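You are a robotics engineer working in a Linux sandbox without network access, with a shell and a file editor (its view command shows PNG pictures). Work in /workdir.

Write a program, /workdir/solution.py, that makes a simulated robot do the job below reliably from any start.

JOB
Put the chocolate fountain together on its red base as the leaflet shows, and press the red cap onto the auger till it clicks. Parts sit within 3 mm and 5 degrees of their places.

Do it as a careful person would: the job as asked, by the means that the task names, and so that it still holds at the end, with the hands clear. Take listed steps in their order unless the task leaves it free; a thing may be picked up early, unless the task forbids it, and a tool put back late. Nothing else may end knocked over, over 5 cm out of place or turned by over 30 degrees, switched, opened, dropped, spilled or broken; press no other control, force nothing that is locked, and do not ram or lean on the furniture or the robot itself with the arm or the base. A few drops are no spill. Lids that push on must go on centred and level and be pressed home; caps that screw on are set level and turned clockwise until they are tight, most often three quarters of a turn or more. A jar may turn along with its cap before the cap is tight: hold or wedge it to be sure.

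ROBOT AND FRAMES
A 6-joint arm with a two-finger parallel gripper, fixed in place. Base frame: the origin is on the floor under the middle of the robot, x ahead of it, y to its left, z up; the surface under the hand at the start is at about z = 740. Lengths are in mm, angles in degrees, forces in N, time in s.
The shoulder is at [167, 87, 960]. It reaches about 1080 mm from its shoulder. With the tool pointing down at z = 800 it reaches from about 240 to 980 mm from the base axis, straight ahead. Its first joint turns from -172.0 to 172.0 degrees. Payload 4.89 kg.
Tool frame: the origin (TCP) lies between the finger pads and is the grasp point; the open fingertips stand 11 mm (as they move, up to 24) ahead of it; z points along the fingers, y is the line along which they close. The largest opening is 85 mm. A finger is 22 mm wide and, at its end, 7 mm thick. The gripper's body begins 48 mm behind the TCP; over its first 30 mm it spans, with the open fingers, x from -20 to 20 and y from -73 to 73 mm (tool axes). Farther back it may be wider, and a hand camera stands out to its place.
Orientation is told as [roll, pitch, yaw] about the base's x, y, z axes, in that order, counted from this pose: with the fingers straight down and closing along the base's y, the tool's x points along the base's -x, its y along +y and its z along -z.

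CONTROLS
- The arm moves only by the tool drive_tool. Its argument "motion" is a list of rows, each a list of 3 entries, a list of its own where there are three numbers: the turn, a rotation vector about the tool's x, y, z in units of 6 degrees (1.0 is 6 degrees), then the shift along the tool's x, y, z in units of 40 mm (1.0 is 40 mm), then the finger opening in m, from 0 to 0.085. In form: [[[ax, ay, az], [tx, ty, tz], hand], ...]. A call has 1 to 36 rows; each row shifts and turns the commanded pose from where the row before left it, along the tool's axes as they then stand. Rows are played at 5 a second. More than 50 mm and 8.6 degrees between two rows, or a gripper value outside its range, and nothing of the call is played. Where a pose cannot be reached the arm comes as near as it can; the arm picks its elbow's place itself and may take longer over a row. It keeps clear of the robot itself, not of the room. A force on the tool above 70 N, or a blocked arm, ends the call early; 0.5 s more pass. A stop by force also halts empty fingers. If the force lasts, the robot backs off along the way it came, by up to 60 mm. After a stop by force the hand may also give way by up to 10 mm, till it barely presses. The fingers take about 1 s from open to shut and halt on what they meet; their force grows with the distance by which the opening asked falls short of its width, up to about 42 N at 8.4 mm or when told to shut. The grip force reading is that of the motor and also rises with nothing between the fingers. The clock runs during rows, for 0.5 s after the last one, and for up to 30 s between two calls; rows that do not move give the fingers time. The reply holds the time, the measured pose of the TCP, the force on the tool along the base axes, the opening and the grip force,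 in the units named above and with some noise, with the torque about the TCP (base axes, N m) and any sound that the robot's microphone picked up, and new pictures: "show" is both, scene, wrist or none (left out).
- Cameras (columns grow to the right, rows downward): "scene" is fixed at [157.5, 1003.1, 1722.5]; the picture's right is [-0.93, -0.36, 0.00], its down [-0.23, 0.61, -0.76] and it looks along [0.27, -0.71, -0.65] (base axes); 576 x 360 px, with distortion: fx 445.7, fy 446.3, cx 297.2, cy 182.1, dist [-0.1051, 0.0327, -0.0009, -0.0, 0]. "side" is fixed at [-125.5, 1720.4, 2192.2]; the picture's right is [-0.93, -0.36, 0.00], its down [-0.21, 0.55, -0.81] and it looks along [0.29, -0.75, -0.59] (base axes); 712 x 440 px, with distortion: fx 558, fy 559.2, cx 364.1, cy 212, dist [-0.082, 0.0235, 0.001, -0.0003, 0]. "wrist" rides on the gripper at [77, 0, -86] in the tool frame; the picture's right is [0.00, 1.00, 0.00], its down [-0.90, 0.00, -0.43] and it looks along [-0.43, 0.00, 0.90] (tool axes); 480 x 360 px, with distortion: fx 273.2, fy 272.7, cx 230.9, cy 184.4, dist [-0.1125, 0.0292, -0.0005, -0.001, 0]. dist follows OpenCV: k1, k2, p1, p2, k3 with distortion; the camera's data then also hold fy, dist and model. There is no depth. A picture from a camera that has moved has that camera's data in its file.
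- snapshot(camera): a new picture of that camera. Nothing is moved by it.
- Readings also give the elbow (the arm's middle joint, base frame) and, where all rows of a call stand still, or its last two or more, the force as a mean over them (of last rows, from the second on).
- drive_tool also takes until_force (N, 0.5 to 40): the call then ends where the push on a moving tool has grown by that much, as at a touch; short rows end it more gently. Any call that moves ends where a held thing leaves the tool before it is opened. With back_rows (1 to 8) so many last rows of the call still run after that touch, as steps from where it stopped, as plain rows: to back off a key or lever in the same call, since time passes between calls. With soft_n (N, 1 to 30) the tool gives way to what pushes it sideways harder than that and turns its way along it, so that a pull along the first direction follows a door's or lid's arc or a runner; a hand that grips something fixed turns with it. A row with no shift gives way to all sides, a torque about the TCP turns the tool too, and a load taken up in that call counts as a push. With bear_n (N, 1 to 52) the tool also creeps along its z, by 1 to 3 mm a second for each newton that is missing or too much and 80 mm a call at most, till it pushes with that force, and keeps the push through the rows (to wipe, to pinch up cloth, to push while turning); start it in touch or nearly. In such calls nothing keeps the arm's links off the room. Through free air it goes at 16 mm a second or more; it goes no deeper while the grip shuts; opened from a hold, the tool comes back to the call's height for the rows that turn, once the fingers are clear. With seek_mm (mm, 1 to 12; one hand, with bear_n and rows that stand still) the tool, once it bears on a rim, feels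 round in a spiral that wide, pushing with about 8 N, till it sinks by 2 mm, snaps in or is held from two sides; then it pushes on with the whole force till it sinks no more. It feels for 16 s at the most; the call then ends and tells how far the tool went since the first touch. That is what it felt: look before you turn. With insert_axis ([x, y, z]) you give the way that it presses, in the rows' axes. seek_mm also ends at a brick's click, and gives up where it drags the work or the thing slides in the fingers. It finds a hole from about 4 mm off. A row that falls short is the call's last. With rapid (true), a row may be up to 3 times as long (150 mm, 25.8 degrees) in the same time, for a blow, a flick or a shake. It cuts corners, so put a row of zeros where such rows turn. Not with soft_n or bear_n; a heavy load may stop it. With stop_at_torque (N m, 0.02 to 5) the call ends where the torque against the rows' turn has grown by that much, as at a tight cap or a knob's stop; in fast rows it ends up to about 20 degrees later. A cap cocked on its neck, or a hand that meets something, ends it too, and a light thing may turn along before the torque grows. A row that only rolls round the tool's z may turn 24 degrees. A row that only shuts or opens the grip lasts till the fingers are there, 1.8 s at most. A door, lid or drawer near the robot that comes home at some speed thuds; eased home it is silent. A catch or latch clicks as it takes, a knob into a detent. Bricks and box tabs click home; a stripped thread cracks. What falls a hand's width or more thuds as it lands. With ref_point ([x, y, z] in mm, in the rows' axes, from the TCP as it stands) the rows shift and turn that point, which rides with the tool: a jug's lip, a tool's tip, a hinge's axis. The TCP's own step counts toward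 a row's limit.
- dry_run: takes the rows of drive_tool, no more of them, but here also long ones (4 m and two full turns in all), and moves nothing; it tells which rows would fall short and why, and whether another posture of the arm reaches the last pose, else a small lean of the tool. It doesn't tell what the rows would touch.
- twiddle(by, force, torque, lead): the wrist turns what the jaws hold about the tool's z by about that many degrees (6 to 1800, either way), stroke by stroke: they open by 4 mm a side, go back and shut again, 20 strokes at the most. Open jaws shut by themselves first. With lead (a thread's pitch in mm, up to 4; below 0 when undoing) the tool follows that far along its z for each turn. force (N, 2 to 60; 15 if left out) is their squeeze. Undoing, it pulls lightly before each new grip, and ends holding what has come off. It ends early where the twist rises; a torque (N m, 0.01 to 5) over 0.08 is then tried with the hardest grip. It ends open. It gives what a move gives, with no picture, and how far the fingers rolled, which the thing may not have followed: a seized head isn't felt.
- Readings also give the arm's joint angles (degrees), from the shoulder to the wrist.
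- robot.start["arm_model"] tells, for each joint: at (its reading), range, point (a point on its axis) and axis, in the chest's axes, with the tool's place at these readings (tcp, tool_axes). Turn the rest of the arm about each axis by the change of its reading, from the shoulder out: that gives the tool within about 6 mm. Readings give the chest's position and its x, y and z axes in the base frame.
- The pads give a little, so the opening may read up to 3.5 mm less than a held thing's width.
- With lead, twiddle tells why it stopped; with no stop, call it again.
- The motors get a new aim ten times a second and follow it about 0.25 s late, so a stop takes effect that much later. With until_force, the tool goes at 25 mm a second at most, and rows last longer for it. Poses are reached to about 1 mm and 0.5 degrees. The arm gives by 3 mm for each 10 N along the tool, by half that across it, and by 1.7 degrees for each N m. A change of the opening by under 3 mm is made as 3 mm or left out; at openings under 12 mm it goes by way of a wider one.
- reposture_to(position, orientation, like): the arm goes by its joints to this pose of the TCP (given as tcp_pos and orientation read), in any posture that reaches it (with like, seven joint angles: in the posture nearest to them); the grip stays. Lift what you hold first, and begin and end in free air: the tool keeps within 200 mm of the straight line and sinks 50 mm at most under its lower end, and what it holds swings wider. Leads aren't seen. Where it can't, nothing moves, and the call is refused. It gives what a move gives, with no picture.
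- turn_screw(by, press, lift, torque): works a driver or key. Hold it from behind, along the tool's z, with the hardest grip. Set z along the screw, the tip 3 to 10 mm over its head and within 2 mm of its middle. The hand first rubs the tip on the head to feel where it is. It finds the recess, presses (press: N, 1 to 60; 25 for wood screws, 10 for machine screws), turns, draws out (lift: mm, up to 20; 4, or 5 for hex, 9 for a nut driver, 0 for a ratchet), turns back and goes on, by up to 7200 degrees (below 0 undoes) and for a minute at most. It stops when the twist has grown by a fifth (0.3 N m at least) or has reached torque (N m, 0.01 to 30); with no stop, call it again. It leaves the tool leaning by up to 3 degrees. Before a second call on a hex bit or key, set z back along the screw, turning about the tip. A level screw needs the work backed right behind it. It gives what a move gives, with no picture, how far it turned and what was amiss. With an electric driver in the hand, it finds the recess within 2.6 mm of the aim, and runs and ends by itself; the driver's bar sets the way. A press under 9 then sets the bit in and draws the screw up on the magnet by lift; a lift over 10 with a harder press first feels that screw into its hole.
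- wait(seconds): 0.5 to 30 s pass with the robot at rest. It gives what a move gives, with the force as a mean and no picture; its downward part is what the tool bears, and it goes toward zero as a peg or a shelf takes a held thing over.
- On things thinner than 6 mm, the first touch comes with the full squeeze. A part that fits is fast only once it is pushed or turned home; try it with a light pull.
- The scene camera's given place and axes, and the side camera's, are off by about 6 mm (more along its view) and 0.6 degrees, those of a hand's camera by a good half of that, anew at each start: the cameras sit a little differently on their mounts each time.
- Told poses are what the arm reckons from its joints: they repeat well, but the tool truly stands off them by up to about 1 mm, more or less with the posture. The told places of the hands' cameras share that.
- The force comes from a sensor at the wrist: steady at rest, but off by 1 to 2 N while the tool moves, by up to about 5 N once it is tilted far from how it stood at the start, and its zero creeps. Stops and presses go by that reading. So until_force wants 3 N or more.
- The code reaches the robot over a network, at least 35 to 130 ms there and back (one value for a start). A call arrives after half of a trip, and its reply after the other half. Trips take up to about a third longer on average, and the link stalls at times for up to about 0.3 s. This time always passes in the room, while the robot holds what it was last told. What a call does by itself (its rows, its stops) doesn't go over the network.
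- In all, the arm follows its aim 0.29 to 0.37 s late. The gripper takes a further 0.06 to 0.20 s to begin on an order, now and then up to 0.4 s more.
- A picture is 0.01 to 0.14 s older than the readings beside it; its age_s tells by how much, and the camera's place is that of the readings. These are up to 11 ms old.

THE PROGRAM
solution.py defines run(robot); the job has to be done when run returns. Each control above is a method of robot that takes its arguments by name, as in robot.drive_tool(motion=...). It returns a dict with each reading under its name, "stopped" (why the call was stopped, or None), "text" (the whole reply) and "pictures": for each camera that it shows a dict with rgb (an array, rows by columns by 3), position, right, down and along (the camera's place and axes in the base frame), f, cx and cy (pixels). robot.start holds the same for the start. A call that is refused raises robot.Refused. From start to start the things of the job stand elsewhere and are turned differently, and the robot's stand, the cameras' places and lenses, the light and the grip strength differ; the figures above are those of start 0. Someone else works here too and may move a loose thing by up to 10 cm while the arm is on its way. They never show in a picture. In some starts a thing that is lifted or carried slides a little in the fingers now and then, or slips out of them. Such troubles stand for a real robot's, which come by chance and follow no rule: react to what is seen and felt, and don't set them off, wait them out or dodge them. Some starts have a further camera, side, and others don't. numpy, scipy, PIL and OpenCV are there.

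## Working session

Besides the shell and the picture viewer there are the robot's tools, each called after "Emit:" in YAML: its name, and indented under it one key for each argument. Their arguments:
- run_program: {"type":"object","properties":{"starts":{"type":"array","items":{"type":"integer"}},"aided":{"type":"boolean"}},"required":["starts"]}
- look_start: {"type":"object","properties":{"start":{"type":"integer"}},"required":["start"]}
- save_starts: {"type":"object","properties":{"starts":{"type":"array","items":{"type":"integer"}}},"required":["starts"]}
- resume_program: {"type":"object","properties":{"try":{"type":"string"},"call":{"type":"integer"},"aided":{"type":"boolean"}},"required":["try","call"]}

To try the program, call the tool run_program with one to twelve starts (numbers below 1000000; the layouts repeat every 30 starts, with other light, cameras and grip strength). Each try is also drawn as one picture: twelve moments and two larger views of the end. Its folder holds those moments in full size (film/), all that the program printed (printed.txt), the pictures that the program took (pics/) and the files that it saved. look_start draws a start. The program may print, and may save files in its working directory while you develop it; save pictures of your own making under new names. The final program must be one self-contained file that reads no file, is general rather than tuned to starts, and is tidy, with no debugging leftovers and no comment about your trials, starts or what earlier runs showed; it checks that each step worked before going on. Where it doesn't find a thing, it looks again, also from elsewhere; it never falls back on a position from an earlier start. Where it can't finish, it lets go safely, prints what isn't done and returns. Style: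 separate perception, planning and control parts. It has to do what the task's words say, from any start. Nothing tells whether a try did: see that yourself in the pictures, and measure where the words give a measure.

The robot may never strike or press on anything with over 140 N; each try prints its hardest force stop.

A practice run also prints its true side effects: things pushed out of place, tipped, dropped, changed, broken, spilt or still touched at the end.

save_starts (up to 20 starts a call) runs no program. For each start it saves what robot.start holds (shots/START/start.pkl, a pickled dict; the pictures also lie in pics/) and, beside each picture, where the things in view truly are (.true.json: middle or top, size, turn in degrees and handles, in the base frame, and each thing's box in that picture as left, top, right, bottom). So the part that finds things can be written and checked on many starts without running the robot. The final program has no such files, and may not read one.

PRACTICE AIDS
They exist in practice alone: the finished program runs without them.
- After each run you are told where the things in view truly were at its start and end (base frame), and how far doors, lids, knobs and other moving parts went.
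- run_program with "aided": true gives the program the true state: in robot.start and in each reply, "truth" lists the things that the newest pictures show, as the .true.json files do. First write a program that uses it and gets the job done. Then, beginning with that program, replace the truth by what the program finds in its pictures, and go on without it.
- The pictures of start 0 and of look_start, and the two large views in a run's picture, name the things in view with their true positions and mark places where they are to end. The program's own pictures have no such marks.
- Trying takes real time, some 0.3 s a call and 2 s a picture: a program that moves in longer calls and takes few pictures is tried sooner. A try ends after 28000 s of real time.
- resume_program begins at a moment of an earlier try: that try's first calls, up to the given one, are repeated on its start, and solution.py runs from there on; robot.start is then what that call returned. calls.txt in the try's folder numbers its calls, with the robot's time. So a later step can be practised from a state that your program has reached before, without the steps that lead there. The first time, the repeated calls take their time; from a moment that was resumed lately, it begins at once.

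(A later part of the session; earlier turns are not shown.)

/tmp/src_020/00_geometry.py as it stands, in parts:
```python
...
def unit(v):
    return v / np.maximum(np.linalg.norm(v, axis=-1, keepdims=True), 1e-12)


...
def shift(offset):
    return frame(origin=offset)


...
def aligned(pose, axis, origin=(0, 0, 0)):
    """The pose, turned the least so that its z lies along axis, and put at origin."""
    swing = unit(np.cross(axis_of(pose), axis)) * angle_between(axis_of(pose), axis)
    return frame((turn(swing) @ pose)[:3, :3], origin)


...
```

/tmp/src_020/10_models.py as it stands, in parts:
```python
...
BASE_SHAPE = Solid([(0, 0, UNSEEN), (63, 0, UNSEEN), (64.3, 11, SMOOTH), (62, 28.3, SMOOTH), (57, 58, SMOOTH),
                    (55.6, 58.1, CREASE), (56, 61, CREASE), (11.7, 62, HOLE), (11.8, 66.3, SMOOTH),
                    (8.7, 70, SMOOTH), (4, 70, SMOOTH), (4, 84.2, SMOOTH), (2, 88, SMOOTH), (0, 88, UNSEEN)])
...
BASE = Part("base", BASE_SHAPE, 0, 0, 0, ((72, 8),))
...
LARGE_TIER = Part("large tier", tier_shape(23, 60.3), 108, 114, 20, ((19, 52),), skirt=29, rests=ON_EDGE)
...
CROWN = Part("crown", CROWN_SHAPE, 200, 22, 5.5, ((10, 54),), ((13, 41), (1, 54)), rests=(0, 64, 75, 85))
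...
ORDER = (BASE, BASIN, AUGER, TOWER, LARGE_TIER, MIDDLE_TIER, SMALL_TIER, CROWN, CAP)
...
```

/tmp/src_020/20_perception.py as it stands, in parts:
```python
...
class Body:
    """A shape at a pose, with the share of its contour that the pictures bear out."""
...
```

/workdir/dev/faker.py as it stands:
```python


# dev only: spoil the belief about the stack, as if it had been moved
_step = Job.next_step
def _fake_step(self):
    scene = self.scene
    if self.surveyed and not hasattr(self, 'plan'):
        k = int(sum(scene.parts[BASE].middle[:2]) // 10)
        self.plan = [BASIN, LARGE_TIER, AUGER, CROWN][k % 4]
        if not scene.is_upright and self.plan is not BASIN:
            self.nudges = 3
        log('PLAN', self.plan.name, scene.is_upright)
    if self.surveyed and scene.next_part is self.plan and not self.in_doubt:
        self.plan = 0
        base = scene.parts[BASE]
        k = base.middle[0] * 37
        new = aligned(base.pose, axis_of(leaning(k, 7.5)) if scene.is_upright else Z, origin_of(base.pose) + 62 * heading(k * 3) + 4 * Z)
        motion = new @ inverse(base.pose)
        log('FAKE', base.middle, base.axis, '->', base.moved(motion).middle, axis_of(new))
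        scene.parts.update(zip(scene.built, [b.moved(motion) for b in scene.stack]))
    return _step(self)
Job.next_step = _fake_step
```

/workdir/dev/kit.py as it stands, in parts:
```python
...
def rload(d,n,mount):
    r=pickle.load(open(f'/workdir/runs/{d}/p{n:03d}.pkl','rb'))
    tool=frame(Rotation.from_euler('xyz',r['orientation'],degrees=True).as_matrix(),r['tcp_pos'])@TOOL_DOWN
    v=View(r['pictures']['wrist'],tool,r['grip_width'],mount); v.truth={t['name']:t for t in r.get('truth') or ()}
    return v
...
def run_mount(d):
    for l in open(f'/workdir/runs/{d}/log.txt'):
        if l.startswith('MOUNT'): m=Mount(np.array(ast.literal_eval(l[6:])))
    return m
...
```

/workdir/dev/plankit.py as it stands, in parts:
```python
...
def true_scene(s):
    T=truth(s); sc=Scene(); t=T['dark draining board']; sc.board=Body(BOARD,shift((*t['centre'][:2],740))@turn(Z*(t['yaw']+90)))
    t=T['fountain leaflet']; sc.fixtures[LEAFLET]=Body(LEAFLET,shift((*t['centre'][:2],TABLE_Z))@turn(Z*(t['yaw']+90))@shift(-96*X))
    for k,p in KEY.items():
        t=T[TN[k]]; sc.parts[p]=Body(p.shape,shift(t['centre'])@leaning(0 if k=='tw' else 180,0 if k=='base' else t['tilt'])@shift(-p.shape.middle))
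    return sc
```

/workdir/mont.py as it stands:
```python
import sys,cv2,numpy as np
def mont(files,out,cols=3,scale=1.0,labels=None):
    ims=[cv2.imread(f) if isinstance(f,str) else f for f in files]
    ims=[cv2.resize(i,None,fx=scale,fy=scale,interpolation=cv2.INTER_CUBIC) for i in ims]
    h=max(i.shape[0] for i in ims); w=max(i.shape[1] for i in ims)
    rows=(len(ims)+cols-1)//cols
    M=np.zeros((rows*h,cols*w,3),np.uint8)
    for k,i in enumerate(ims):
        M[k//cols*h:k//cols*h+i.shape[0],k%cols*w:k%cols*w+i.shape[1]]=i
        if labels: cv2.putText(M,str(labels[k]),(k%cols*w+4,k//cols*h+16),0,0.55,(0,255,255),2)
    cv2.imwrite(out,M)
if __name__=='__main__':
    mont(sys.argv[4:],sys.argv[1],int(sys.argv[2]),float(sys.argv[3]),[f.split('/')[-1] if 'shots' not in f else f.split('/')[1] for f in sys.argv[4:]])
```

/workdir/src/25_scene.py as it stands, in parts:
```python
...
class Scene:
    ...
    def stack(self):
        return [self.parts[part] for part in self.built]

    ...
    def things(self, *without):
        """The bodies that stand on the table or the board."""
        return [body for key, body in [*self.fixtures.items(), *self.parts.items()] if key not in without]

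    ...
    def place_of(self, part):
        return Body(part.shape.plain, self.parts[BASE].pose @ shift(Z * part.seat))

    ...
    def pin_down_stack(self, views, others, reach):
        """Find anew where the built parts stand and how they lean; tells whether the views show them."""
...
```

```bash
cd /workdir; cat dev/kit.py dev/plankit.py; grep -n "FAKE" -A40 runs/022_start434/log.txt | grep -E "#|stack|SETB" | cut -c1-100 | tail -22
```

```text
import sys,glob,pickle,os,time,json
sys.path.insert(0,'/workdir')
exec(''.join(open(f).read() for f in sorted(glob.glob('/workdir/src/*.py'))))
from mont import mont
np.set_printoptions(precision=2,suppress=True,linewidth=200)
MOUNT0=frame(Rotation.from_matrix(np.array([[0,1,0],[-0.9024,0,-0.4309],[-0.4309,0,0.9024]]).T).as_matrix(),(77,0,-86.6))
KEY=dict(base=BASE,basin=BASIN,au=AUGER,tw=TOWER,lt=LARGE_TIER,mt=MIDDLE_TIER,st=SMALL_TIER,cr=CROWN,cap=CAP)
TN=dict(base='fountain base',basin='fountain basin',au='auger',tw='fountain tower',lt='large tier',mt='middle tier',st='small tier',cr='fountain crown',cap='auger cap')
def load(f,mount,mode='tool'):
    d=pickle.load(open(f,'rb')); w=d['pic']
    cam=frame(Rotation.from_matrix(np.array([w['right'],w['down'],w['along']]).T).as_matrix(),w['position'])
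    tool=frame(d['R'],d['p'])
    if mode=='cam': tool=cam@inverse(MOUNT0)
    if mode=='mix': tool=frame((cam@inverse(MOUNT0))[:3,:3],d['p'])
    return View(w,tool,d['w'],mount)
def truth(s):
    T={}
    for f in glob.glob(f'/workdir/shots/{s%30}/pics/*.true.json'):
        for t in json.load(open(f))['things']: T[t['name']]=t
    if os.path.exists(f'/workdir/runs/008_start{s%30}/truth.pkl'): T.update(pickle.load(open(f'/workdir/runs/008_start{s%30}/truth.pkl','rb')))
    if len(T)<11:
        for d in glob.glob('/workdir/runs/0*_start*'):
            if int(d.split('start')[1])%30==s%30:
                for f in sorted(glob.glob(d+'/p00[1-7].pkl')):
                    for t in pickle.load(open(f,'rb')).get('truth') or (): T.setdefault(t['name'],t)
    return T
def draw(view,bodies,S=3,crop=None,others=(),fingers=False,gam=0.8):
    im=cv2.resize((255*(view.rgb[:,:,::-1]/255)**gam).astype('u1'),None,fx=S,fy=S,interpolation=cv2.INTER_CUBIC)
    for b in bodies:
        P,u,n,sg=view.trace(b,3.0,[*others,*(o for o in bodies if o is not b)])
        if not len(u): continue
        m,c=view.layer(b.shape.tone).nearest_edge(u,n,sg,1.5)
        for p,mm,cc in zip(u,m,c):
            cv2.circle(im,tuple(np.round(((p+0.5)*S-0.5)).astype(int)),1 if S>2 else 0,(0,255,0) if abs(mm)<0.7 and cc>0.4 else (255,0,255),-1)
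    if fingers:
        for box in finger_boxes(view.opening):
            c=view.lens(mapped(inverse(view.mount.pose),np.array(list(product(*box.T)))))
            cv2.polylines(im,[cv2.convexHull(np.round((c+.5)*S-.5).astype(np.int32))],True,(255,255,0))
    if crop:
        c=np.clip(view.project(bodies[0].middle),crop,np.array([480,360])-crop).astype(int); im=im[(c[1]-crop)*S:(c[1]+crop)*S,(c[0]-crop)*S:(c[0]+crop)*S]
    return im.copy()
def rload(d,n,mount):
    r=pickle.load(open(f'/workdir/runs/{d}/p{n:03d}.pkl','rb'))
    tool=frame(Rotation.from_euler('xyz',r['orientation'],degrees=True).as_matrix(),r['tcp_pos'])@TOOL_DOWN
    v=View(r['pictures']['wrist'],tool,r['grip_width'],mount); v.truth={t['name']:t for t in r.get('truth') or ()}
    return v
def mount_of(d,o):
    v=pickle.load(open(f'/workdir/runs/{d}/p001.pkl','rb')); return Mount(frame(MOUNT0[:3,:3],o))
load_=load
import ast,re
def run_mount(d):
    for l in open(f'/workdir/runs/{d}/log.txt'):
        if l.startswith('MOUNT'): m=Mount(np.array(ast.literal_eval(l[6:])))
    return m
def looks(d,pat,k=2):
    """numbers of the k picture calls before each log line that matches"""
    out,last=[],[]
    for l in open(f'/workdir/runs/{d}/log.txt'):
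        m=re.match(r'   #(\d+)',l)
        if m and os.path.exists(f'/workdir/runs/{d}/p{int(m[1]):03d}.pkl'): last.append(int(m[1]))
        elif re.search(pat,l): out.append((last[-k:],l.strip()))
    return out
def tbody(view,k):
    t=view.truth[TN[k]]; p=KEY[k]; return Body(p.shape,shift(t['centre'])@shift(-p.shape.middle))
exec(open('/workdir/dev/kit.py').read())
st=pickle.load(open('shots/7/start.pkl','rb')); K=Kinematics(st)
def true_scene(s):
    T=truth(s); sc=Scene(); t=T['dark draining board']; sc.board=Body(BOARD,shift((*t['centre'][:2],740))@turn(Z*(t['yaw']+90)))
    t=T['fountain leaflet']; sc.fixtures[LEAFLET]=Body(LEAFLET,shift((*t['centre'][:2],TABLE_Z))@turn(Z*(t['yaw']+90))@shift(-96*X))
    for k,p in KEY.items():
        t=T[TN[k]]; sc.parts[p]=Body(p.shape,shift(t['centre'])@leaning(0 if k=='tw' else 180,0 if k=='base' else t['tilt'])@shift(-p.shape.middle))
    return sc
118-   #58 208.8 14 {'until_force': 5.0} [487.4, -288.4, 791.9] [-1.0, 44.5, -64.6] F [1.3, -0.1, 0.
119-   #59 210.6 3  [487.4, -288.4, 792.1] [-0.9, 44.5, -64.5] F [1.7, 0.0, 0.2] w 52.1  
120-   #60 212.2 4  [487.4, -288.5, 831.8] [-0.8, 44.5, -64.5] F [1.5, -0.1, -1.1] w 52.1  
121-   #61 217.2 19  [405.1, -17.4, 1027.5] [0.4, 44.6, -28.6] F [1.0, -1.0, -0.5] w 52.1  
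125-  stack 0.03 [ 0.46  0.18 -0.  ]
126-   #62 221.1 11  [407.3, -246.4, 1027.3] [0.0, 45.1, -28.6] F [1.3, -0.7, -0.3] w 52.1  
127-  stack 0.06 [ 0.01  0.16 -0.01]
128-SETBACK the fountain is not where it was
129-   #63 222.7 3  [407.3, -246.4, 1027.1] [0.0, 45.1, -28.6] F [1.3, -0.7, -0.4] w 52.1  
130-   #64 225.4 9  [486.3, -288.5, 830.5] [-1.1, 44.6, -66.5] F [1.2, -0.1, -0.6] w 52.1  
131-   #65 226.7 3  [486.3, -288.5, 830.5] [-1.1, 44.6, -66.5] F [1.0, -0.4, -1.1] w 52.1  
135-   #66 228.3 1  [486.3, -288.5, 830.5] [-1.1, 44.6, -66.5] F [1.2, 0.1, -0.5] w 52.1  
136-   #67 231.3 13 {'until_force': 5.0} [486.3, -288.7, 791.9] [-1.1, 44.6, -66.5] F [1.0, 0.0, -0.
137-   #68 232.9 3  [486.3, -288.7, 792.2] [-1.1, 44.6, -66.5] F [1.1, 0.0, 0.2] w 60.5  
138-   #69 234.9 6  [502.4, -323.4, 831.0] [-1.1, 44.6, -66.5] F [1.1, -0.3, -0.3] w 60.5  
139-   #70 238.1 12  [481.6, -309.2, 1056.4] [6.7, 1.9, -27.6] F [0.3, 0.2, -0.7] w 85.3  
140-   #71 241.3 12  [505.9, 6.6, 1058.4] [-0.2, 0.1, 0.8] F [0.1, 0.1, -0.1] w 85.3  
141-   #72 244.4 12  [518.0, 320.7, 1057.4] [-6.7, 1.8, 27.7] F [0.1, -0.2, 0.0] w 85.3  
142-   #73 247.1 9  [699.7, 304.8, 1057.5] [-4.8, 0.9, 21.0] F [-0.1, -0.2, 0.1] w 85.3  
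143-   #74 250.3 12  [685.9, -5.2, 1058.1] [0.1, 0.0, 0.0] F [0.3, -0.2, -0.4] w 85.3  
144-   #75 253.5 12  [663.7, -315.0, 1056.4] [5.3, 1.1, -22.1] F [0.3, 0.5, 0.4] w 85.3  
145-  stack 0.29 [49.91 11.55 -4.27]
```

```bash
cd /workdir; cat > dev/t_stack.py <<'EOF'
exec(open('/workdir/dev/plankit.py').read())
def log(*a): print(*a)
for d,s,nb,mid,ax,one,far,load in (('022_start434',434,4,(400.8,-12.9,794.89),(0,0,1),62,range(70,76),LARGE_TIER),('022_start438',438,7,(829.55,263.31,796.48),(0.13,0.03,0.99),100,range(108,114),CROWN)):
    m=run_mount(d)
    for ns in ([one],far):
        sc=true_scene(s); sc.built=list(ORDER[:nb])
        sc.parts[BASE]=Body(BASE_SHAPE,aligned(np.eye(4),unit(np.array(ax,float)),mid)@shift(-BASE_SHAPE.middle))
        for p in sc.built[1:]: sc.parts[p]=sc.place_of(p)
        V=[rload(d,n,m) for n in ns]; t=time.process_time()
        print(d,ns,sc.pin_down_stack(V,sc.things(*sc.built),110),sc.stack[0].middle,sc.stack[0].axis,round(time.process_time()-t,1))
EOF
python dev/t_stack.py
```

```text
  pinned stack 0.6042617809559645 [53.88 10.85 -3.38] [-0.13  0.01  0.99]
022_start434 [62] True [454.68  -2.05 791.51] [-0.13  0.01  0.99] 1.4
  pinned stack 0.4052579115754769 [53.87 11.61 -4.29] [-0.11  0.    0.99]
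022_start434 range(70, 76) True [454.67  -1.29 790.6 ] [-0.11  0.    0.99] 5.0
  pinned stack 0.3409065309124471 [-50.54 -44.89  -4.59] [-0.01  0.02  1.  ]
022_start438 [100] True [778.93 218.68 791.89] [-0. -0.  1.] 2.1
  pinned stack 0.43275352401781514 [-51.38 -43.66  -3.35] [0. 0. 1.]
022_start438 range(108, 114) True [778.19 219.67 793.13] [-0.  0.  1.] 9.4
```

Emit:
run_program:
  starts: [464,468,436,437,439,440,441,446]
  aided: true

```text
start 464: the program ran to its end; ended at 515 s after 153 calls; force stops 0; side effects: none; picture: runs/023_start464/film.png
truly, at the start (base frame, mm): fountain base middle [456.0, -1.0, 790.0], turned 75.0 degrees; fountain basin middle [561.0, 365.0, 767.0], turned -4.0 degrees; auger middle [702.0, 123.0, 825.0], turned -93.0 degrees; fountain tower middle [590.0, -17.0, 820.0], turned 64.0 degrees; large tier middle [483.0, -283.0, 764.0], turned 78.0 degrees; middle tier middle [520.0, -147.0, 764.0], turned -93.0 degrees; small tier middle [615.0, -334.0, 764.0], turned -121.0 degrees; fountain crown middle [704.0, -86.0, 760.0], turned -96.0 degrees; auger cap middle [656.0, 103.0, 760.0], turned 138.0 degrees; dark draining board middle [599.0, 4.0, 754.0], turned -93.0 degrees; fountain leaflet middle [893.0, 10.0, 873.0], turned -93.0 degrees
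truly, at the end (base frame, mm): fountain base middle [456.0, -1.0, 790.0], turned 76.0 degrees; fountain basin middle [450.0, -1.0, 826.0], turned -53.0 degrees; auger middle [441.0, 0.0, 891.0], turned -102.0 degrees; fountain tower middle [442.0, 0.0, 882.0], turned 60.0 degrees; large tier middle [444.0, -1.0, 868.0], turned 116.0 degrees; middle tier middle [440.0, 0.0, 896.0], turned -83.0 degrees; small tier middle [436.0, 0.0, 923.0], turned -96.0 degrees; fountain crown middle [433.0, 1.0, 955.0], turned -99.0 degrees; auger cap middle [429.0, 1.0, 970.0], turned 8.0 degrees; dark draining board middle [599.0, 4.0, 754.0], turned -93.0 degrees
The fountain is put together, and its cap has clicked home.

start 468: the program ran to its end; ended at 511 s after 150 calls; force stops 0; side effects: none; picture: runs/023_start468/film.png
truly, at the start (base frame, mm): fountain base middle [779.0, 218.0, 793.0], turned 71.0 degrees; fountain basin middle [723.0, 460.0, 767.0], turned 72.0 degrees; auger middle [902.0, 243.0, 825.0], turned -90.0 degrees; fountain tower middle [902.0, 323.0, 820.0], turned -90.0 degrees; large tier middle [697.0, -231.0, 763.0], turned 70.0 degrees; middle tier middle [747.0, -33.0, 764.0], turned 14.0 degrees; small tier middle [934.0, -261.0, 761.0], turned -15.0 degrees; fountain crown middle [943.0, -25.0, 760.0], turned -18.0 degrees; auger cap middle [865.0, 107.0, 760.0], turned 81.0 degrees
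truly, at the end (base frame, mm): fountain base middle [779.0, 218.0, 793.0], turned 71.0 degrees; fountain basin middle [778.0, 218.0, 829.0], turned 61.0 degrees; auger middle [779.0, 218.0, 895.0], turned -91.0 degrees; fountain tower middle [777.0, 218.0, 886.0], turned -94.0 degrees; large tier middle [777.0, 218.0, 872.0], turned 99.0 degrees; middle tier middle [778.0, 217.0, 900.0], turned -19.0 degrees; small tier middle [778.0, 218.0, 927.0], turned 23.0 degrees; fountain crown middle [778.0, 218.0, 960.0], turned -11.0 degrees; auger cap middle [779.0, 218.0, 974.0], turned 162.0 degrees; dark draining board middle [806.0, 119.0, 754.0], turned -90.0 degrees; fountain leaflet middle [1098.0, 121.0, 873.0], turned -90.0 degrees
The fountain is put together, and its cap has clicked home.

start 436: the program ran to its end; ended at 492 s after 146 calls; force stops 0; side effects: none; picture: runs/023_start436/film.png
truly, at the start (base frame, mm): fountain base middle [559.0, 224.0, 789.0], turned 3.0 degrees; fountain basin middle [588.0, 471.0, 767.0], turned 19.0 degrees; auger middle [813.0, 357.0, 825.0], turned -92.0 degrees; fountain tower middle [804.0, 214.0, 820.0], turned 49.0 degrees; large tier middle [628.0, -155.0, 762.0], turned -124.0 degrees; middle tier middle [578.0, 85.0, 764.0], turned 90.0 degrees; small tier middle [812.0, -47.0, 764.0], turned 85.0 degrees; fountain crown middle [838.0, 99.0, 760.0], turned -21.0 degrees; auger cap middle [771.0, 141.0, 760.0], turned 102.0 degrees
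truly, at the end (base frame, mm): fountain base middle [559.0, 224.0, 789.0], turned 3.0 degrees; fountain basin middle [554.0, 224.0, 825.0], turned -15.0 degrees; auger middle [545.0, 224.0, 890.0], turned -105.0 degrees; fountain tower middle [546.0, 224.0, 881.0], turned 48.0 degrees; large tier middle [548.0, 224.0, 867.0], turned -93.0 degrees; middle tier middle [544.0, 223.0, 895.0], turned 137.0 degrees; small tier middle [542.0, 224.0, 922.0], turned 102.0 degrees; fountain crown middle [537.0, 224.0, 955.0], turned -4.0 degrees; auger cap middle [533.0, 224.0, 969.0], turned 172.0 degrees; dark draining board middle [713.0, 236.0, 754.0], turned -92.0 degrees
The fountain is put together, and its cap has clicked home.

start 437: the program ran to its end; ended at 578 s after 167 calls; force stops 0; side effects: none; picture: runs/023_start437/film.png
truly, at the start (base frame, mm): fountain base middle [464.0, 7.0, 790.0], turned -12.0 degrees; fountain basin middle [531.0, 199.0, 767.0], turned -90.0 degrees; auger middle [700.0, 125.0, 825.0], turned -90.0 degrees; fountain tower middle [700.0, 205.0, 820.0], turned -90.0 degrees; large tier middle [532.0, -394.0, 762.0], turned -52.0 degrees; middle tier middle [585.0, -140.0, 764.0], turned 98.0 degrees; small tier middle [724.0, -334.0, 764.0], turned 129.0 degrees; fountain crown middle [616.0, 26.0, 760.0], turned -19.0 degrees; auger cap middle [759.0, 131.0, 751.0], turned 44.0 degrees; dark draining board middle [605.0, 0.0, 754.0], turned -90.0 degrees; fountain leaflet middle [890.0, 0.0, 873.0], turned -90.0 degrees
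truly, at the end (base frame, mm): fountain base middle [463.0, 7.0, 790.0], turned -11.0 degrees; fountain basin middle [458.0, 7.0, 826.0], turned -115.0 degrees; auger middle [448.0, 6.0, 891.0], turned -105.0 degrees; fountain tower middle [450.0, 7.0, 882.0], turned -66.0 degrees; large tier middle [451.0, 6.0, 868.0], turned 13.0 degrees; middle tier middle [447.0, 6.0, 896.0], turned 111.0 degrees; small tier middle [444.0, 7.0, 923.0], turned 142.0 degrees; fountain crown middle [439.0, 7.0, 955.0], turned 10.0 degrees; auger cap middle [436.0, 6.0, 970.0], turned -39.0 degrees; dark draining board middle [605.0, 0.0, 754.0], turned -90.0 degrees
The fountain is put together, and its cap has clicked home.

start 439: the program ran to its end; ended at 489 s after 150 calls; force stops 0; side effects: none; picture: runs/023_start439/film.png
truly, at the start (base frame, mm): fountain base middle [611.0, 128.0, 793.0], turned 29.0 degrees; fountain basin middle [563.0, 360.0, 767.0], turned -137.0 degrees; auger middle [750.0, 175.0, 825.0], turned -90.0 degrees; fountain tower middle [728.0, 264.0, 820.0], turned -24.0 degrees; large tier middle [527.0, -292.0, 762.0], turned -140.0 degrees; middle tier middle [626.0, -98.0, 764.0], turned 71.0 degrees; small tier middle [778.0, -319.0, 762.0], turned -93.0 degrees; fountain crown middle [789.0, -71.0, 760.0], turned -138.0 degrees; auger cap middle [824.0, 9.0, 751.0], turned 120.0 degrees; dark draining board middle [655.0, 50.0, 754.0], turned -90.0 degrees
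truly, at the end (base frame, mm): fountain base middle [611.0, 128.0, 793.0], turned 29.0 degrees; fountain basin middle [612.0, 128.0, 829.0], turned -156.0 degrees; auger middle [611.0, 128.0, 895.0], turned -94.0 degrees; fountain tower middle [611.0, 127.0, 886.0], turned -21.0 degrees; large tier middle [610.0, 127.0, 872.0], turned -97.0 degrees; middle tier middle [610.0, 127.0, 900.0], turned 101.0 degrees; small tier middle [611.0, 127.0, 927.0], turned -63.0 degrees; fountain crown middle [611.0, 128.0, 960.0], turned -119.0 degrees; auger cap middle [611.0, 128.0, 974.0], turned 109.0 degrees; dark draining board middle [655.0, 50.0, 754.0], turned -90.0 degrees; fountain leaflet middle [940.0, 50.0, 873.0], turned -90.0 degrees
The fountain is put together, and its cap has clicked home.

start 440: the program ran to its end; ended at 552 s after 165 calls; force stops 0; side effects: none; picture: runs/023_start440/film.png
truly, at the start (base frame, mm): fountain base middle [604.0, 261.0, 793.0], turned -67.0 degrees; fountain basin middle [578.0, 575.0, 767.0], turned 155.0 degrees; auger middle [750.0, 337.0, 825.0], turned -88.0 degrees; fountain tower middle [748.0, 417.0, 820.0], turned -88.0 degrees; large tier middle [564.0, -98.0, 764.0], turned 102.0 degrees; middle tier middle [622.0, 75.0, 764.0], turned -82.0 degrees; small tier middle [766.0, -182.0, 762.0], turned 21.0 degrees; fountain crown middle [746.0, 205.0, 760.0], turned -105.0 degrees; auger cap middle [725.0, 136.0, 760.0], turned 133.0 degrees
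truly, at the end (base frame, mm): fountain base middle [604.0, 261.0, 793.0], turned -67.0 degrees; fountain basin middle [604.0, 261.0, 829.0], turned 126.0 degrees; auger middle [604.0, 261.0, 895.0], turned 177.0 degrees; fountain tower middle [604.0, 261.0, 886.0], turned -93.0 degrees; large tier middle [604.0, 261.0, 872.0], turned 140.0 degrees; middle tier middle [603.0, 261.0, 900.0], turned -48.0 degrees; small tier middle [604.0, 261.0, 927.0], turned 62.0 degrees; fountain crown middle [604.0, 261.0, 960.0], turned -116.0 degrees; auger cap middle [604.0, 261.0, 974.0], turned -176.0 degrees; dark draining board middle [659.0, 209.0, 754.0], turned -88.0 degrees; fountain leaflet middle [934.0, 184.0, 873.0], turned -94.0 degrees
The fountain is put together, and its cap has clicked home.

start 441: the program ran to its end; ended at 550 s after 162 calls; force stops 0; side effects: none; picture: runs/023_start441/film.png
truly, at the start (base frame, mm): fountain base middle [525.0, 261.0, 793.0], turned 113.0 degrees; fountain basin middle [565.0, 548.0, 767.0], turned -117.0 degrees; auger middle [693.0, 323.0, 825.0], turned -90.0 degrees; fountain tower middle [711.0, 197.0, 820.0], turned 117.0 degrees; large tier middle [487.0, -104.0, 764.0], turned 147.0 degrees; middle tier middle [565.0, 53.0, 764.0], turned -85.0 degrees; small tier middle [722.0, -85.0, 764.0], turned -108.0 degrees; fountain crown middle [732.0, 101.0, 760.0], turned -90.0 degrees; auger cap middle [736.0, 319.0, 760.0], turned -31.0 degrees; dark draining board middle [597.0, 198.0, 754.0], turned -90.0 degrees; fountain leaflet middle [895.0, 147.0, 873.0], turned -90.0 degrees
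truly, at the end (base frame, mm): fountain base middle [525.0, 261.0, 793.0], turned 113.0 degrees; fountain basin middle [526.0, 262.0, 829.0], turned -141.0 degrees; auger middle [525.0, 261.0, 895.0], turned -91.0 degrees; fountain tower middle [526.0, 261.0, 886.0], turned 124.0 degrees; large tier middle [526.0, 261.0, 872.0], turned -164.0 degrees; middle tier middle [525.0, 261.0, 900.0], turned -52.0 degrees; small tier middle [525.0, 261.0, 927.0], turned -82.0 degrees; fountain crown middle [526.0, 261.0, 960.0], turned -76.0 degrees; auger cap middle [525.0, 261.0, 974.0], turned -153.0 degrees; dark draining board middle [597.0, 198.0, 754.0], turned -90.0 degrees; fountain leaflet middle [895.0, 147.0, 873.0], turned -90.0 degrees
The fountain is put together, and its cap has clicked home.

start 446: the program ran to its end; ended at 592 s after 164 calls; force stops 0; side effects: none; picture: runs/023_start446/film.png
truly, at the start (base frame, mm): fountain base middle [636.0, 203.0, 791.0], turned -3.0 degrees; fountain basin middle [709.0, 501.0, 767.0], turned 23.0 degrees; auger middle [849.0, 278.0, 825.0], turned -90.0 degrees; fountain tower middle [871.0, 135.0, 820.0], turned 79.0 degrees; large tier middle [736.0, -145.0, 764.0], turned -85.0 degrees; middle tier middle [619.0, 8.0, 764.0], turned 162.0 degrees; small tier middle [874.0, -238.0, 761.0], turned -115.0 degrees; fountain crown middle [834.0, -23.0, 760.0], turned -177.0 degrees; auger cap middle [892.0, 215.0, 760.0], turned -4.0 degrees; dark draining board middle [755.0, 152.0, 754.0], turned -90.0 degrees
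truly, at the end (base frame, mm): fountain base middle [636.0, 203.0, 791.0], turned -3.0 degrees; fountain basin middle [633.0, 203.0, 827.0], turned 7.0 degrees; auger middle [629.0, 203.0, 893.0], turned -96.0 degrees; fountain tower middle [629.0, 204.0, 884.0], turned 75.0 degrees; large tier middle [630.0, 203.0, 870.0], turned -57.0 degrees; middle tier middle [629.0, 204.0, 898.0], turned 175.0 degrees; small tier middle [627.0, 204.0, 925.0], turned -73.0 degrees; fountain crown middle [625.0, 204.0, 958.0], turned -154.0 degrees; auger cap middle [624.0, 203.0, 972.0], turned 174.0 degrees; dark draining board middle [755.0, 152.0, 754.0], turned -90.0 degrees; fountain leaflet middle [1029.0, 109.0, 873.0], turned -91.0 degrees
The fountain is put together, and its cap has clicked home.
```

```bash
cd /workdir; cp -r src /tmp/src_023; grep -h "SETBACK" runs/018_*/log.txt runs/02[0-3]_*/log.txt | sort | uniq -c | sort -rn
```

```text
     21 SETBACK the fountain is not where it was
     15 SETBACK the arm was stopped on its way
      9 SETBACK there is no place to look from
      6 SETBACK there is no clear way for the arm
      6 SETBACK the fingers did not close on the cap
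      3 SETBACK the tower did not come up
      3 SETBACK the cap has moved
      3 SETBACK the base is not where it was
      2 SETBACK the tower is not where it was
      2 SETBACK the basin has moved
      1 SETBACK the middle tier is not where it was
      1 SETBACK the middle tier has moved
      1 SETBACK the middle tier did not come up
      1 SETBACK the large tier has moved
      1 SETBACK the large tier did not come up
      1 SETBACK the fingers did not close on the small tier
      1 SETBACK the fingers did not close on the middle tier
      1 SETBACK the fingers did not close on the crown
      1 SETBACK the crown is not where it was
      1 SETBACK the crown has moved
      1 SETBACK the basin did not come up
      1 SETBACK the base has moved
```

```bash
cd /workdir
python -c "
from PIL import Image
for d in ('021_start423','023_start436'):
    im=Image.open(f'runs/{d}/film.png'); print(im.size)
"; ls runs/021_start423/film; grep -H "SETBACK" runs/023_*/log.txt | cut -c1-100
```

```text
(1280, 1000)
(1280, 1000)
00_0s.png
01_29s.png
02_86s.png
03_111s.png
04_141s.png
05_184s.png
06_250s.png
07_314s.png
08_433s.png
09_558s.png
10_691s.png
11_810s.png
runs/023_start436/log.txt:SETBACK the fountain is not where it was
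runs/023_start437/log.txt:SETBACK the basin has moved
runs/023_start437/log.txt:SETBACK the fountain is not where it was
runs/023_start439/log.txt:SETBACK the fountain is not where it was
runs/023_start440/log.txt:SETBACK the arm was stopped on its way
runs/023_start440/log.txt:SETBACK the fountain is not where it was
runs/023_start441/log.txt:SETBACK the fountain is not where it was
runs/023_start441/log.txt:SETBACK the fingers did not close on the middle tier
runs/023_start446/log.txt:SETBACK the large tier has moved
runs/023_start446/log.txt:SETBACK the fountain is not where it was
runs/023_start464/log.txt:SETBACK the fountain is not where it was
runs/023_start468/log.txt:SETBACK the fountain is not where it was
```

View /workdir/runs/021_start423/film.png

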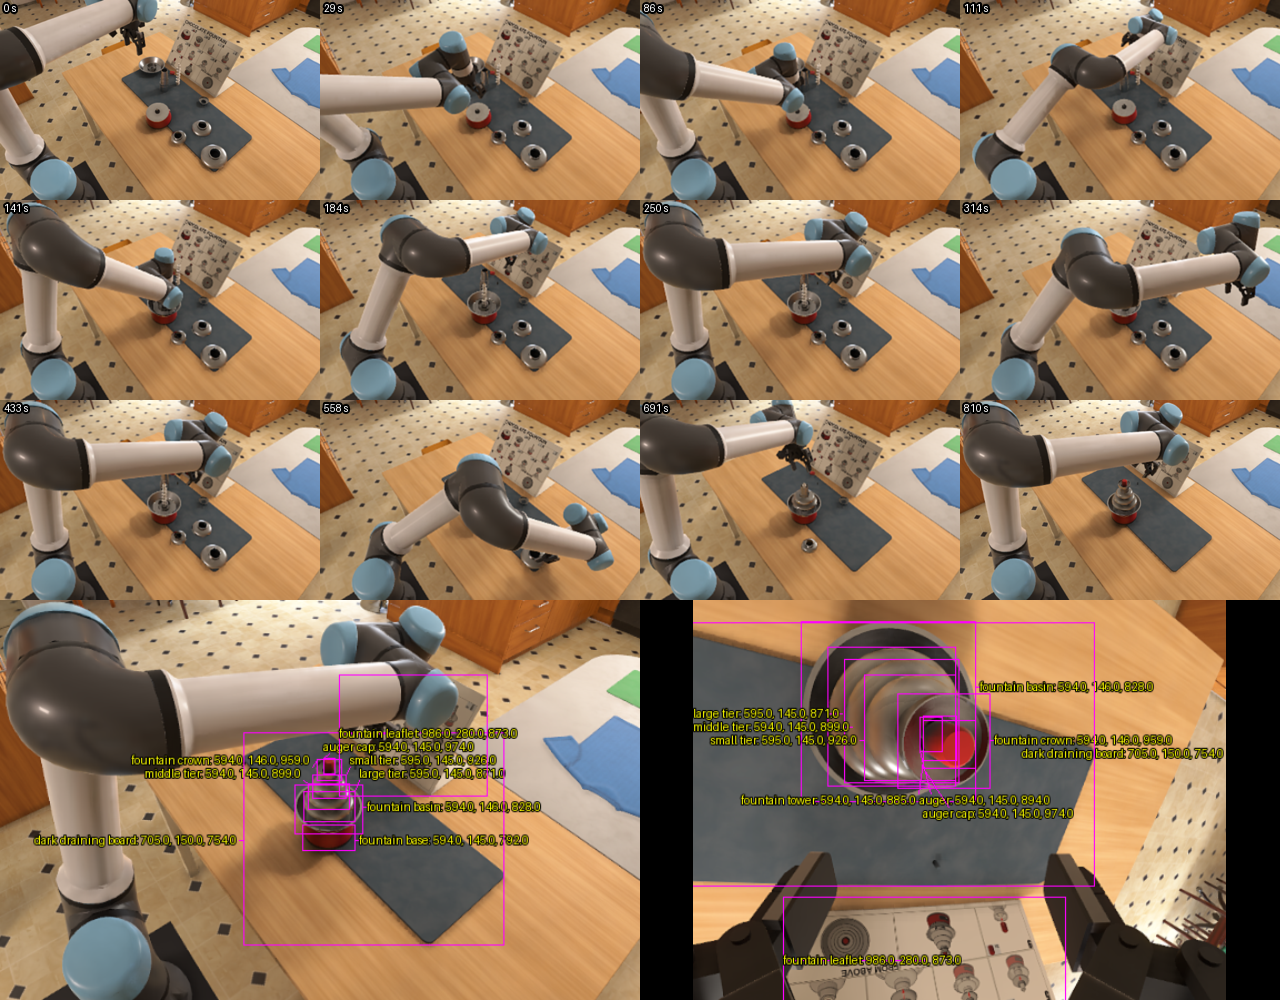

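```bash
cd /workdir; for d in 022_start432 022_start433 023_start441 020_start394; do echo == $d; grep -B7 -m1 "did not close" runs/$d/log.txt | cut -c1-200; done; grep -c "did not close on the cap" runs/018_*/log.txt runs/020_*/log.txt | grep -v ":0"
```

```text
== 022_start432
misfit cap [ 200.78 -214.43   88.8 ]
   #137 431.7 21  [745.0, 300.3, 828.7] [8.0, 23.6, -23.3] F [-0.5, -0.7, -0.2] w 36.1  
pre-grasp 0.6 [0.02 0.01 0.05] slant [-0.91  0.   -0.42] 1.96
   #138 435.2 14 {'until_force': 5.0} [728.0, 315.6, 779.3] [8.0, 23.6, -23.3] F [0.5, -0.9, -0.2] w 36.1  
   #139 437.1 3  [728.0, 315.6, 779.3] [8.0, 23.6, -23.3] F [0.6, -0.9, -0.1] w 0.0  
   #140 438.9 3  [728.1, 315.6, 779.3] [8.0, 23.6, -23.3] F [0.6, -0.8, -0.3] w 36.1  
   #141 440.8 6  [745.7, 300.0, 829.3] [8.0, 23.5, -23.3] F [-0.1, -0.7, -0.4] w 36.1  
SETBACK the fingers did not close on the cap
== 022_start433
misfit crown [ 379.86 -200.13    0.15]
   #118 447.3 9  [881.1, -199.8, 834.9] [0.1, -0.2, -17.5] F [-0.5, -0.1, 0.4] w 68.0  
pre-grasp 0.64 [0.07 0.15 0.05] slant [ 0.  0. -1.] 0.2
   #119 451.0 14 {'until_force': 5.0} [880.9, -199.9, 779.9] [0.1, -0.2, -17.5] F [-0.6, 0.2, 1.2] w 68.0  
   #120 453.3 3  [880.9, -199.9, 780.0] [0.1, -0.2, -17.5] F [-0.5, 0.1, 1.4] w 0.0  
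   #121 455.4 3  [880.9, -199.9, 780.0] [0.1, -0.2, -17.5] F [-0.6, -0.1, 1.5] w 67.5  
   #122 457.2 6  [880.8, -199.9, 835.0] [0.1, -0.3, -17.5] F [-0.3, 0.0, 0.3] w 67.5  
SETBACK the fingers did not close on the crown
== 023_start441
inspect middle tier [564.95  53.18 764.32] [0. 0. 1.] [0.5  0.58] moved [ 1.01  0.13 -1.42]
misfit middle tier [ 211.84 -135.96    0.28]
   #93 317.9 9  [593.2, 51.6, 842.8] [-0.2, 24.9, -5.0] F [2.6, -0.5, 0.4] w 60.5  
pre-grasp 0.54 [ 0.17 -0.01 -0.11] slant [ 0.42  0.   -0.91] 0.2
   #94 321.7 14 {'until_force': 5.0} [573.0, 52.8, 799.8] [0.0, 24.8, -5.0] F [2.3, -1.2, 2.3] w 60.5 stopped in row 14: the force on the tool changed by as much as was asked; the commanded pose now l
   #95 323.1 3  [573.1, 52.6, 800.2] [-0.1, 24.9, -5.0] F [2.4, -1.4, 2.1] w 60.5  
   #96 324.9 5  [592.7, 51.0, 842.4] [-0.5, 25.5, -5.2] F [2.2, 0.2, 0.3] w 60.5  
SETBACK the fingers did not close on the middle tier
== 020_start394
misfit small tier [ 333.79 -163.74    0.45]
   #116 431.4 9  [737.4, -156.8, 846.0] [-0.3, -0.6, -23.2] F [0.0, 0.4, 0.4] w 54.4  
pre-grasp 0.62 [-0.    0.05 -0.04] slant [ 0.  0. -1.] 0.21
   #117 435.1 14 {'until_force': 5.0} [737.7, -157.4, 790.8] [-0.3, -0.6, -23.2] F [-0.7, 0.6, 0.8] w 54.4  
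   #118 437.4 3  [737.7, -157.4, 790.8] [-0.3, -0.6, -23.2] F [-0.4, 0.4, 0.9] w 0.0  
   #119 439.5 3  [737.7, -157.5, 790.8] [-0.3, -0.6, -23.2] F [0.0, 0.2, 0.8] w 54.0  
   #120 441.4 6  [736.9, -157.1, 846.3] [-0.3, -0.6, -23.2] F [-0.7, 0.4, 0.6] w 54.0  
SETBACK the fingers did not close on the small tier
runs/018_start377/log.txt:2
runs/018_start379/log.txt:3
```

```bash
cd /workdir; for d in 022_start432 022_start433 023_start441 020_start394; do echo == $d; grep -A40 -m1 "did not close" runs/$d/log.txt | grep -E "^search|^inspect|confirm (cap|crown|middle|small)" | head -5| cut -c1-200; done; grep -A22 -m1 "did not close" runs/023_start441/log.txt | tail -3;  grep -A32 -m1 "did not close" runs/023_start441/log.txt | tail -10 | cut -c1-150
```

```text
== 022_start432
  confirm cap 0.02 [-0.09  0.78 -0.27]
search cap [(0.51, array([737., 387., 760.]), 90), (0.51, array([737., 387., 760.]), 90)]
  confirm crown 0.47 [ 1.41 -0.96 -0.27]
inspect cap [736.79 386.59 759.61] [-0.52 -0.85  0.02] [0.6  0.61] moved [-0.05 -0.68 -0.01]
inspect cap [559.44 196.67 973.82] [ 0. -0.  1.] [0.54 0.56] moved [-0.2  -0.32 -0.58]
== 022_start433
  confirm crown 0.03 [-0.15 -0.35 -0.03]
search crown [(0.37, array([ 808., -196.,  760.]), 1), (0.37, array([ 808., -196.,  760.]), 1)]
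  confirm cap 0.44 [-4.44 -0.61  1.67]
  confirm small tier 0.31 [ 0.41 -0.04  0.68]
inspect crown [ 806.68 -196.39  760.45] [0. 0. 1.] [0.63 0.66] moved [-1.2  -0.08  0.02]
== 023_start441
  confirm middle tier 0.02 [-0.52  0.66 -0.11]
search middle tier [(0.48, array([562., 105., 768.]), 4), (0.48, array([562., 105., 767.]), 3)]
  confirm small tier 0.46 [ 0.53 -0.32 -0.27]
  confirm crown 0.43 [ 0.08 -0.08 -1.48]
  confirm cap 0.32 [-0.02 -1.43 -0.42]
== 020_start394
  confirm small tier 0.02 [-2.38 -2.23  1.85]
search small tier [(0.46, array([ 679., -113.,  766.]), 2), (0.46, array([ 679., -113.,  766.]), 2)]
  confirm crown 0.48 [-0.36  0.33 -1.28]
  confirm cap 0.43 [-0.68  2.24  0.48]
  confirm middle tier 0.46 [-0.59 -0.07  0.65]
misfit middle tier [ 160.49 -135.87    0.28]
   #107 377.3 9  [587.7, 93.1, 842.6] [0.1, 25.2, -25.6] F [2.7, -0.4, 1.2] w 60.5  
pre-grasp 0.54 [ 0.15 -0.05 -0.19] slant [ 0.42  0.   -0.91] 0.29
   #108 381.1 14 {'until_force': 5.0} [566.7, 103.0, 793.3] [0.1, 25.3, -25.6] F [2.3, -0.2, 1.2] w 60.5  
   #109 382.9 3  [566.8, 102.9, 793.4] [0.1, 25.2, -25.6] F [2.4, -0.2, 1.4] w 46.0  
   #110 384.6 4  [566.8, 103.0, 833.3] [0.1, 25.3, -25.6] F [2.1, -0.8, -0.7] w 46.0  
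   #111 389.0 16  [529.8, 261.5, 1028.0] [0.2, 24.9, 8.5] F [2.9, -0.1, 0.3] w 46.0  
  slid/swung 0.67 0.68
  slid 0.67
load [0. 0. 0.] 0.0
  stack 0.39 [-0.04 -0.31  0.03]
hover 1.33 [0. 0. 0.] [-0. -0.  0.]
   #112 395.9 27 {'until_force': 5.0} [529.2, 261.5, 929.5] [0.2, 24.8, 8.5] F [2.6, -0.2, 1.3] w 46.0 stopped in row 27: the force on the tool change
```

```bash
cd /workdir; cat build.sh dev/lint.py; grep -n "log(" src/*.py | cut -c1-110
```

```text
#!/bin/sh
# build.sh [extra files]: concatenates src/*.py (and dev extras) into solution.py
cd /workdir && cat src/*.py "$@" > solution.py && python -m py_compile solution.py && rm -rf __pycache__
import ast,builtins,symtable
src=open('/workdir/solution.py').read(); t=ast.parse(src)
top=symtable.symtable(src,'s','exec'); names={s.get_name() for s in top.get_symbols() if s.is_assigned() or s.is_imported() or s.is_namespace()}
def walk(tb):
    for s in tb.get_symbols():
        if s.is_global() and s.is_referenced() and s.get_name() not in names and not hasattr(builtins,s.get_name()): print('undefined',tb.get_name(),s.get_name())
    for c in tb.get_children(): walk(c)
walk(top)
attrs={n.attr for n in ast.walk(t) if isinstance(n,ast.Attribute) and isinstance(n.ctx,ast.Load) and ast.unparse(n.value).split('.')[-1] in ('self','scene','arm','pilot','planner','surveyor','fitter','kinematics')}
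funcs={n.name for n in ast.walk(t) if isinstance(n,ast.FunctionDef)}
defs=funcs|{n.attr for n in ast.walk(t) if isinstance(n,ast.Attribute) and isinstance(n.ctx,ast.Store)}|{n.target.id for n in ast.walk(t) if isinstance(n,ast.AnnAssign)}
print('missing attrs',attrs-defs)
used={n.id for n in ast.walk(t) if isinstance(n,ast.Name) and isinstance(n.ctx,ast.Load)}|{n.attr for n in ast.walk(t) if isinstance(n,ast.Attribute) and isinstance(n.ctx,ast.Load)}
print('unused',{n for n in (names|defs)-used if not n.startswith('_')})
print('long lines',[i+1 for i,l in enumerate(src.split('\n')) if len(l)>125 and 'log(' not in l][:20])
src/00_geometry.py:25:def log(*a):
src/25_scene.py:62:        log('  slid/swung', support, swung.support)
src/25_scene.py:65:    log('  slid', support)
src/25_scene.py:165:        log('  stack', fitted[0].support, fitted[0].middle - self.stack[0].middle)
src/25_scene.py:178:        log('  pinned stack', best[0].support, best[0].middle - base.middle, best[0].axis)
src/25_scene.py:194:            log('  seated/free', seated.support, body.support)
src/25_scene.py:198:        log('inspect', part.name, body.middle, body.axis, supports, 'moved', body.middle -
src/25_scene.py:209:        log('  glimpse', body.support, body.middle - self.parts[part].middle)
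src/25_scene.py:246:        log('search', part.name, [b and (round(float(b.support), 2), b.middle.round(), rou
src/25_scene.py:254:        log('  confirm', part.name, fitted.support, fitted.middle - body.middle)
src/50_job.py:119:        log('calibrated', origin_of(mount.pose), base.middle, angle_between(base.axis, Z), n
src/50_job.py:120:        log('MOUNT', mount.pose.tolist())
src/50_job.py:221:        log('pre-grasp', support, body.middle - planned.middle, 'slant', grip.load.axis, mov
src/50_job.py:245:            log('load', load.middle - self.grip.load.middle, angle_between(load.axis, self.g
src/50_job.py:290:            log('DROPPED at', self.held.middle)
src/50_job.py:331:            log('hover', move.cost, origin_of(off), rotation_of(off))
src/50_job.py:347:            log('gap', gap(), met)
src/50_job.py:417:            log('LEVEL', origin_of(goal.pose), self.scene.inset(origin_of(self.scene.parts[B
src/50_job.py:426:        log('misfit', part.name, np.array(scene.misfit(part)))
src/50_job.py:434:            log('LAY OUT', goal.middle, goal.axis)
src/50_job.py:446:        log('final', np.array(self.scene.misfit(CAP)))
src/50_job.py:493:                log('SETBACK', setback)
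```

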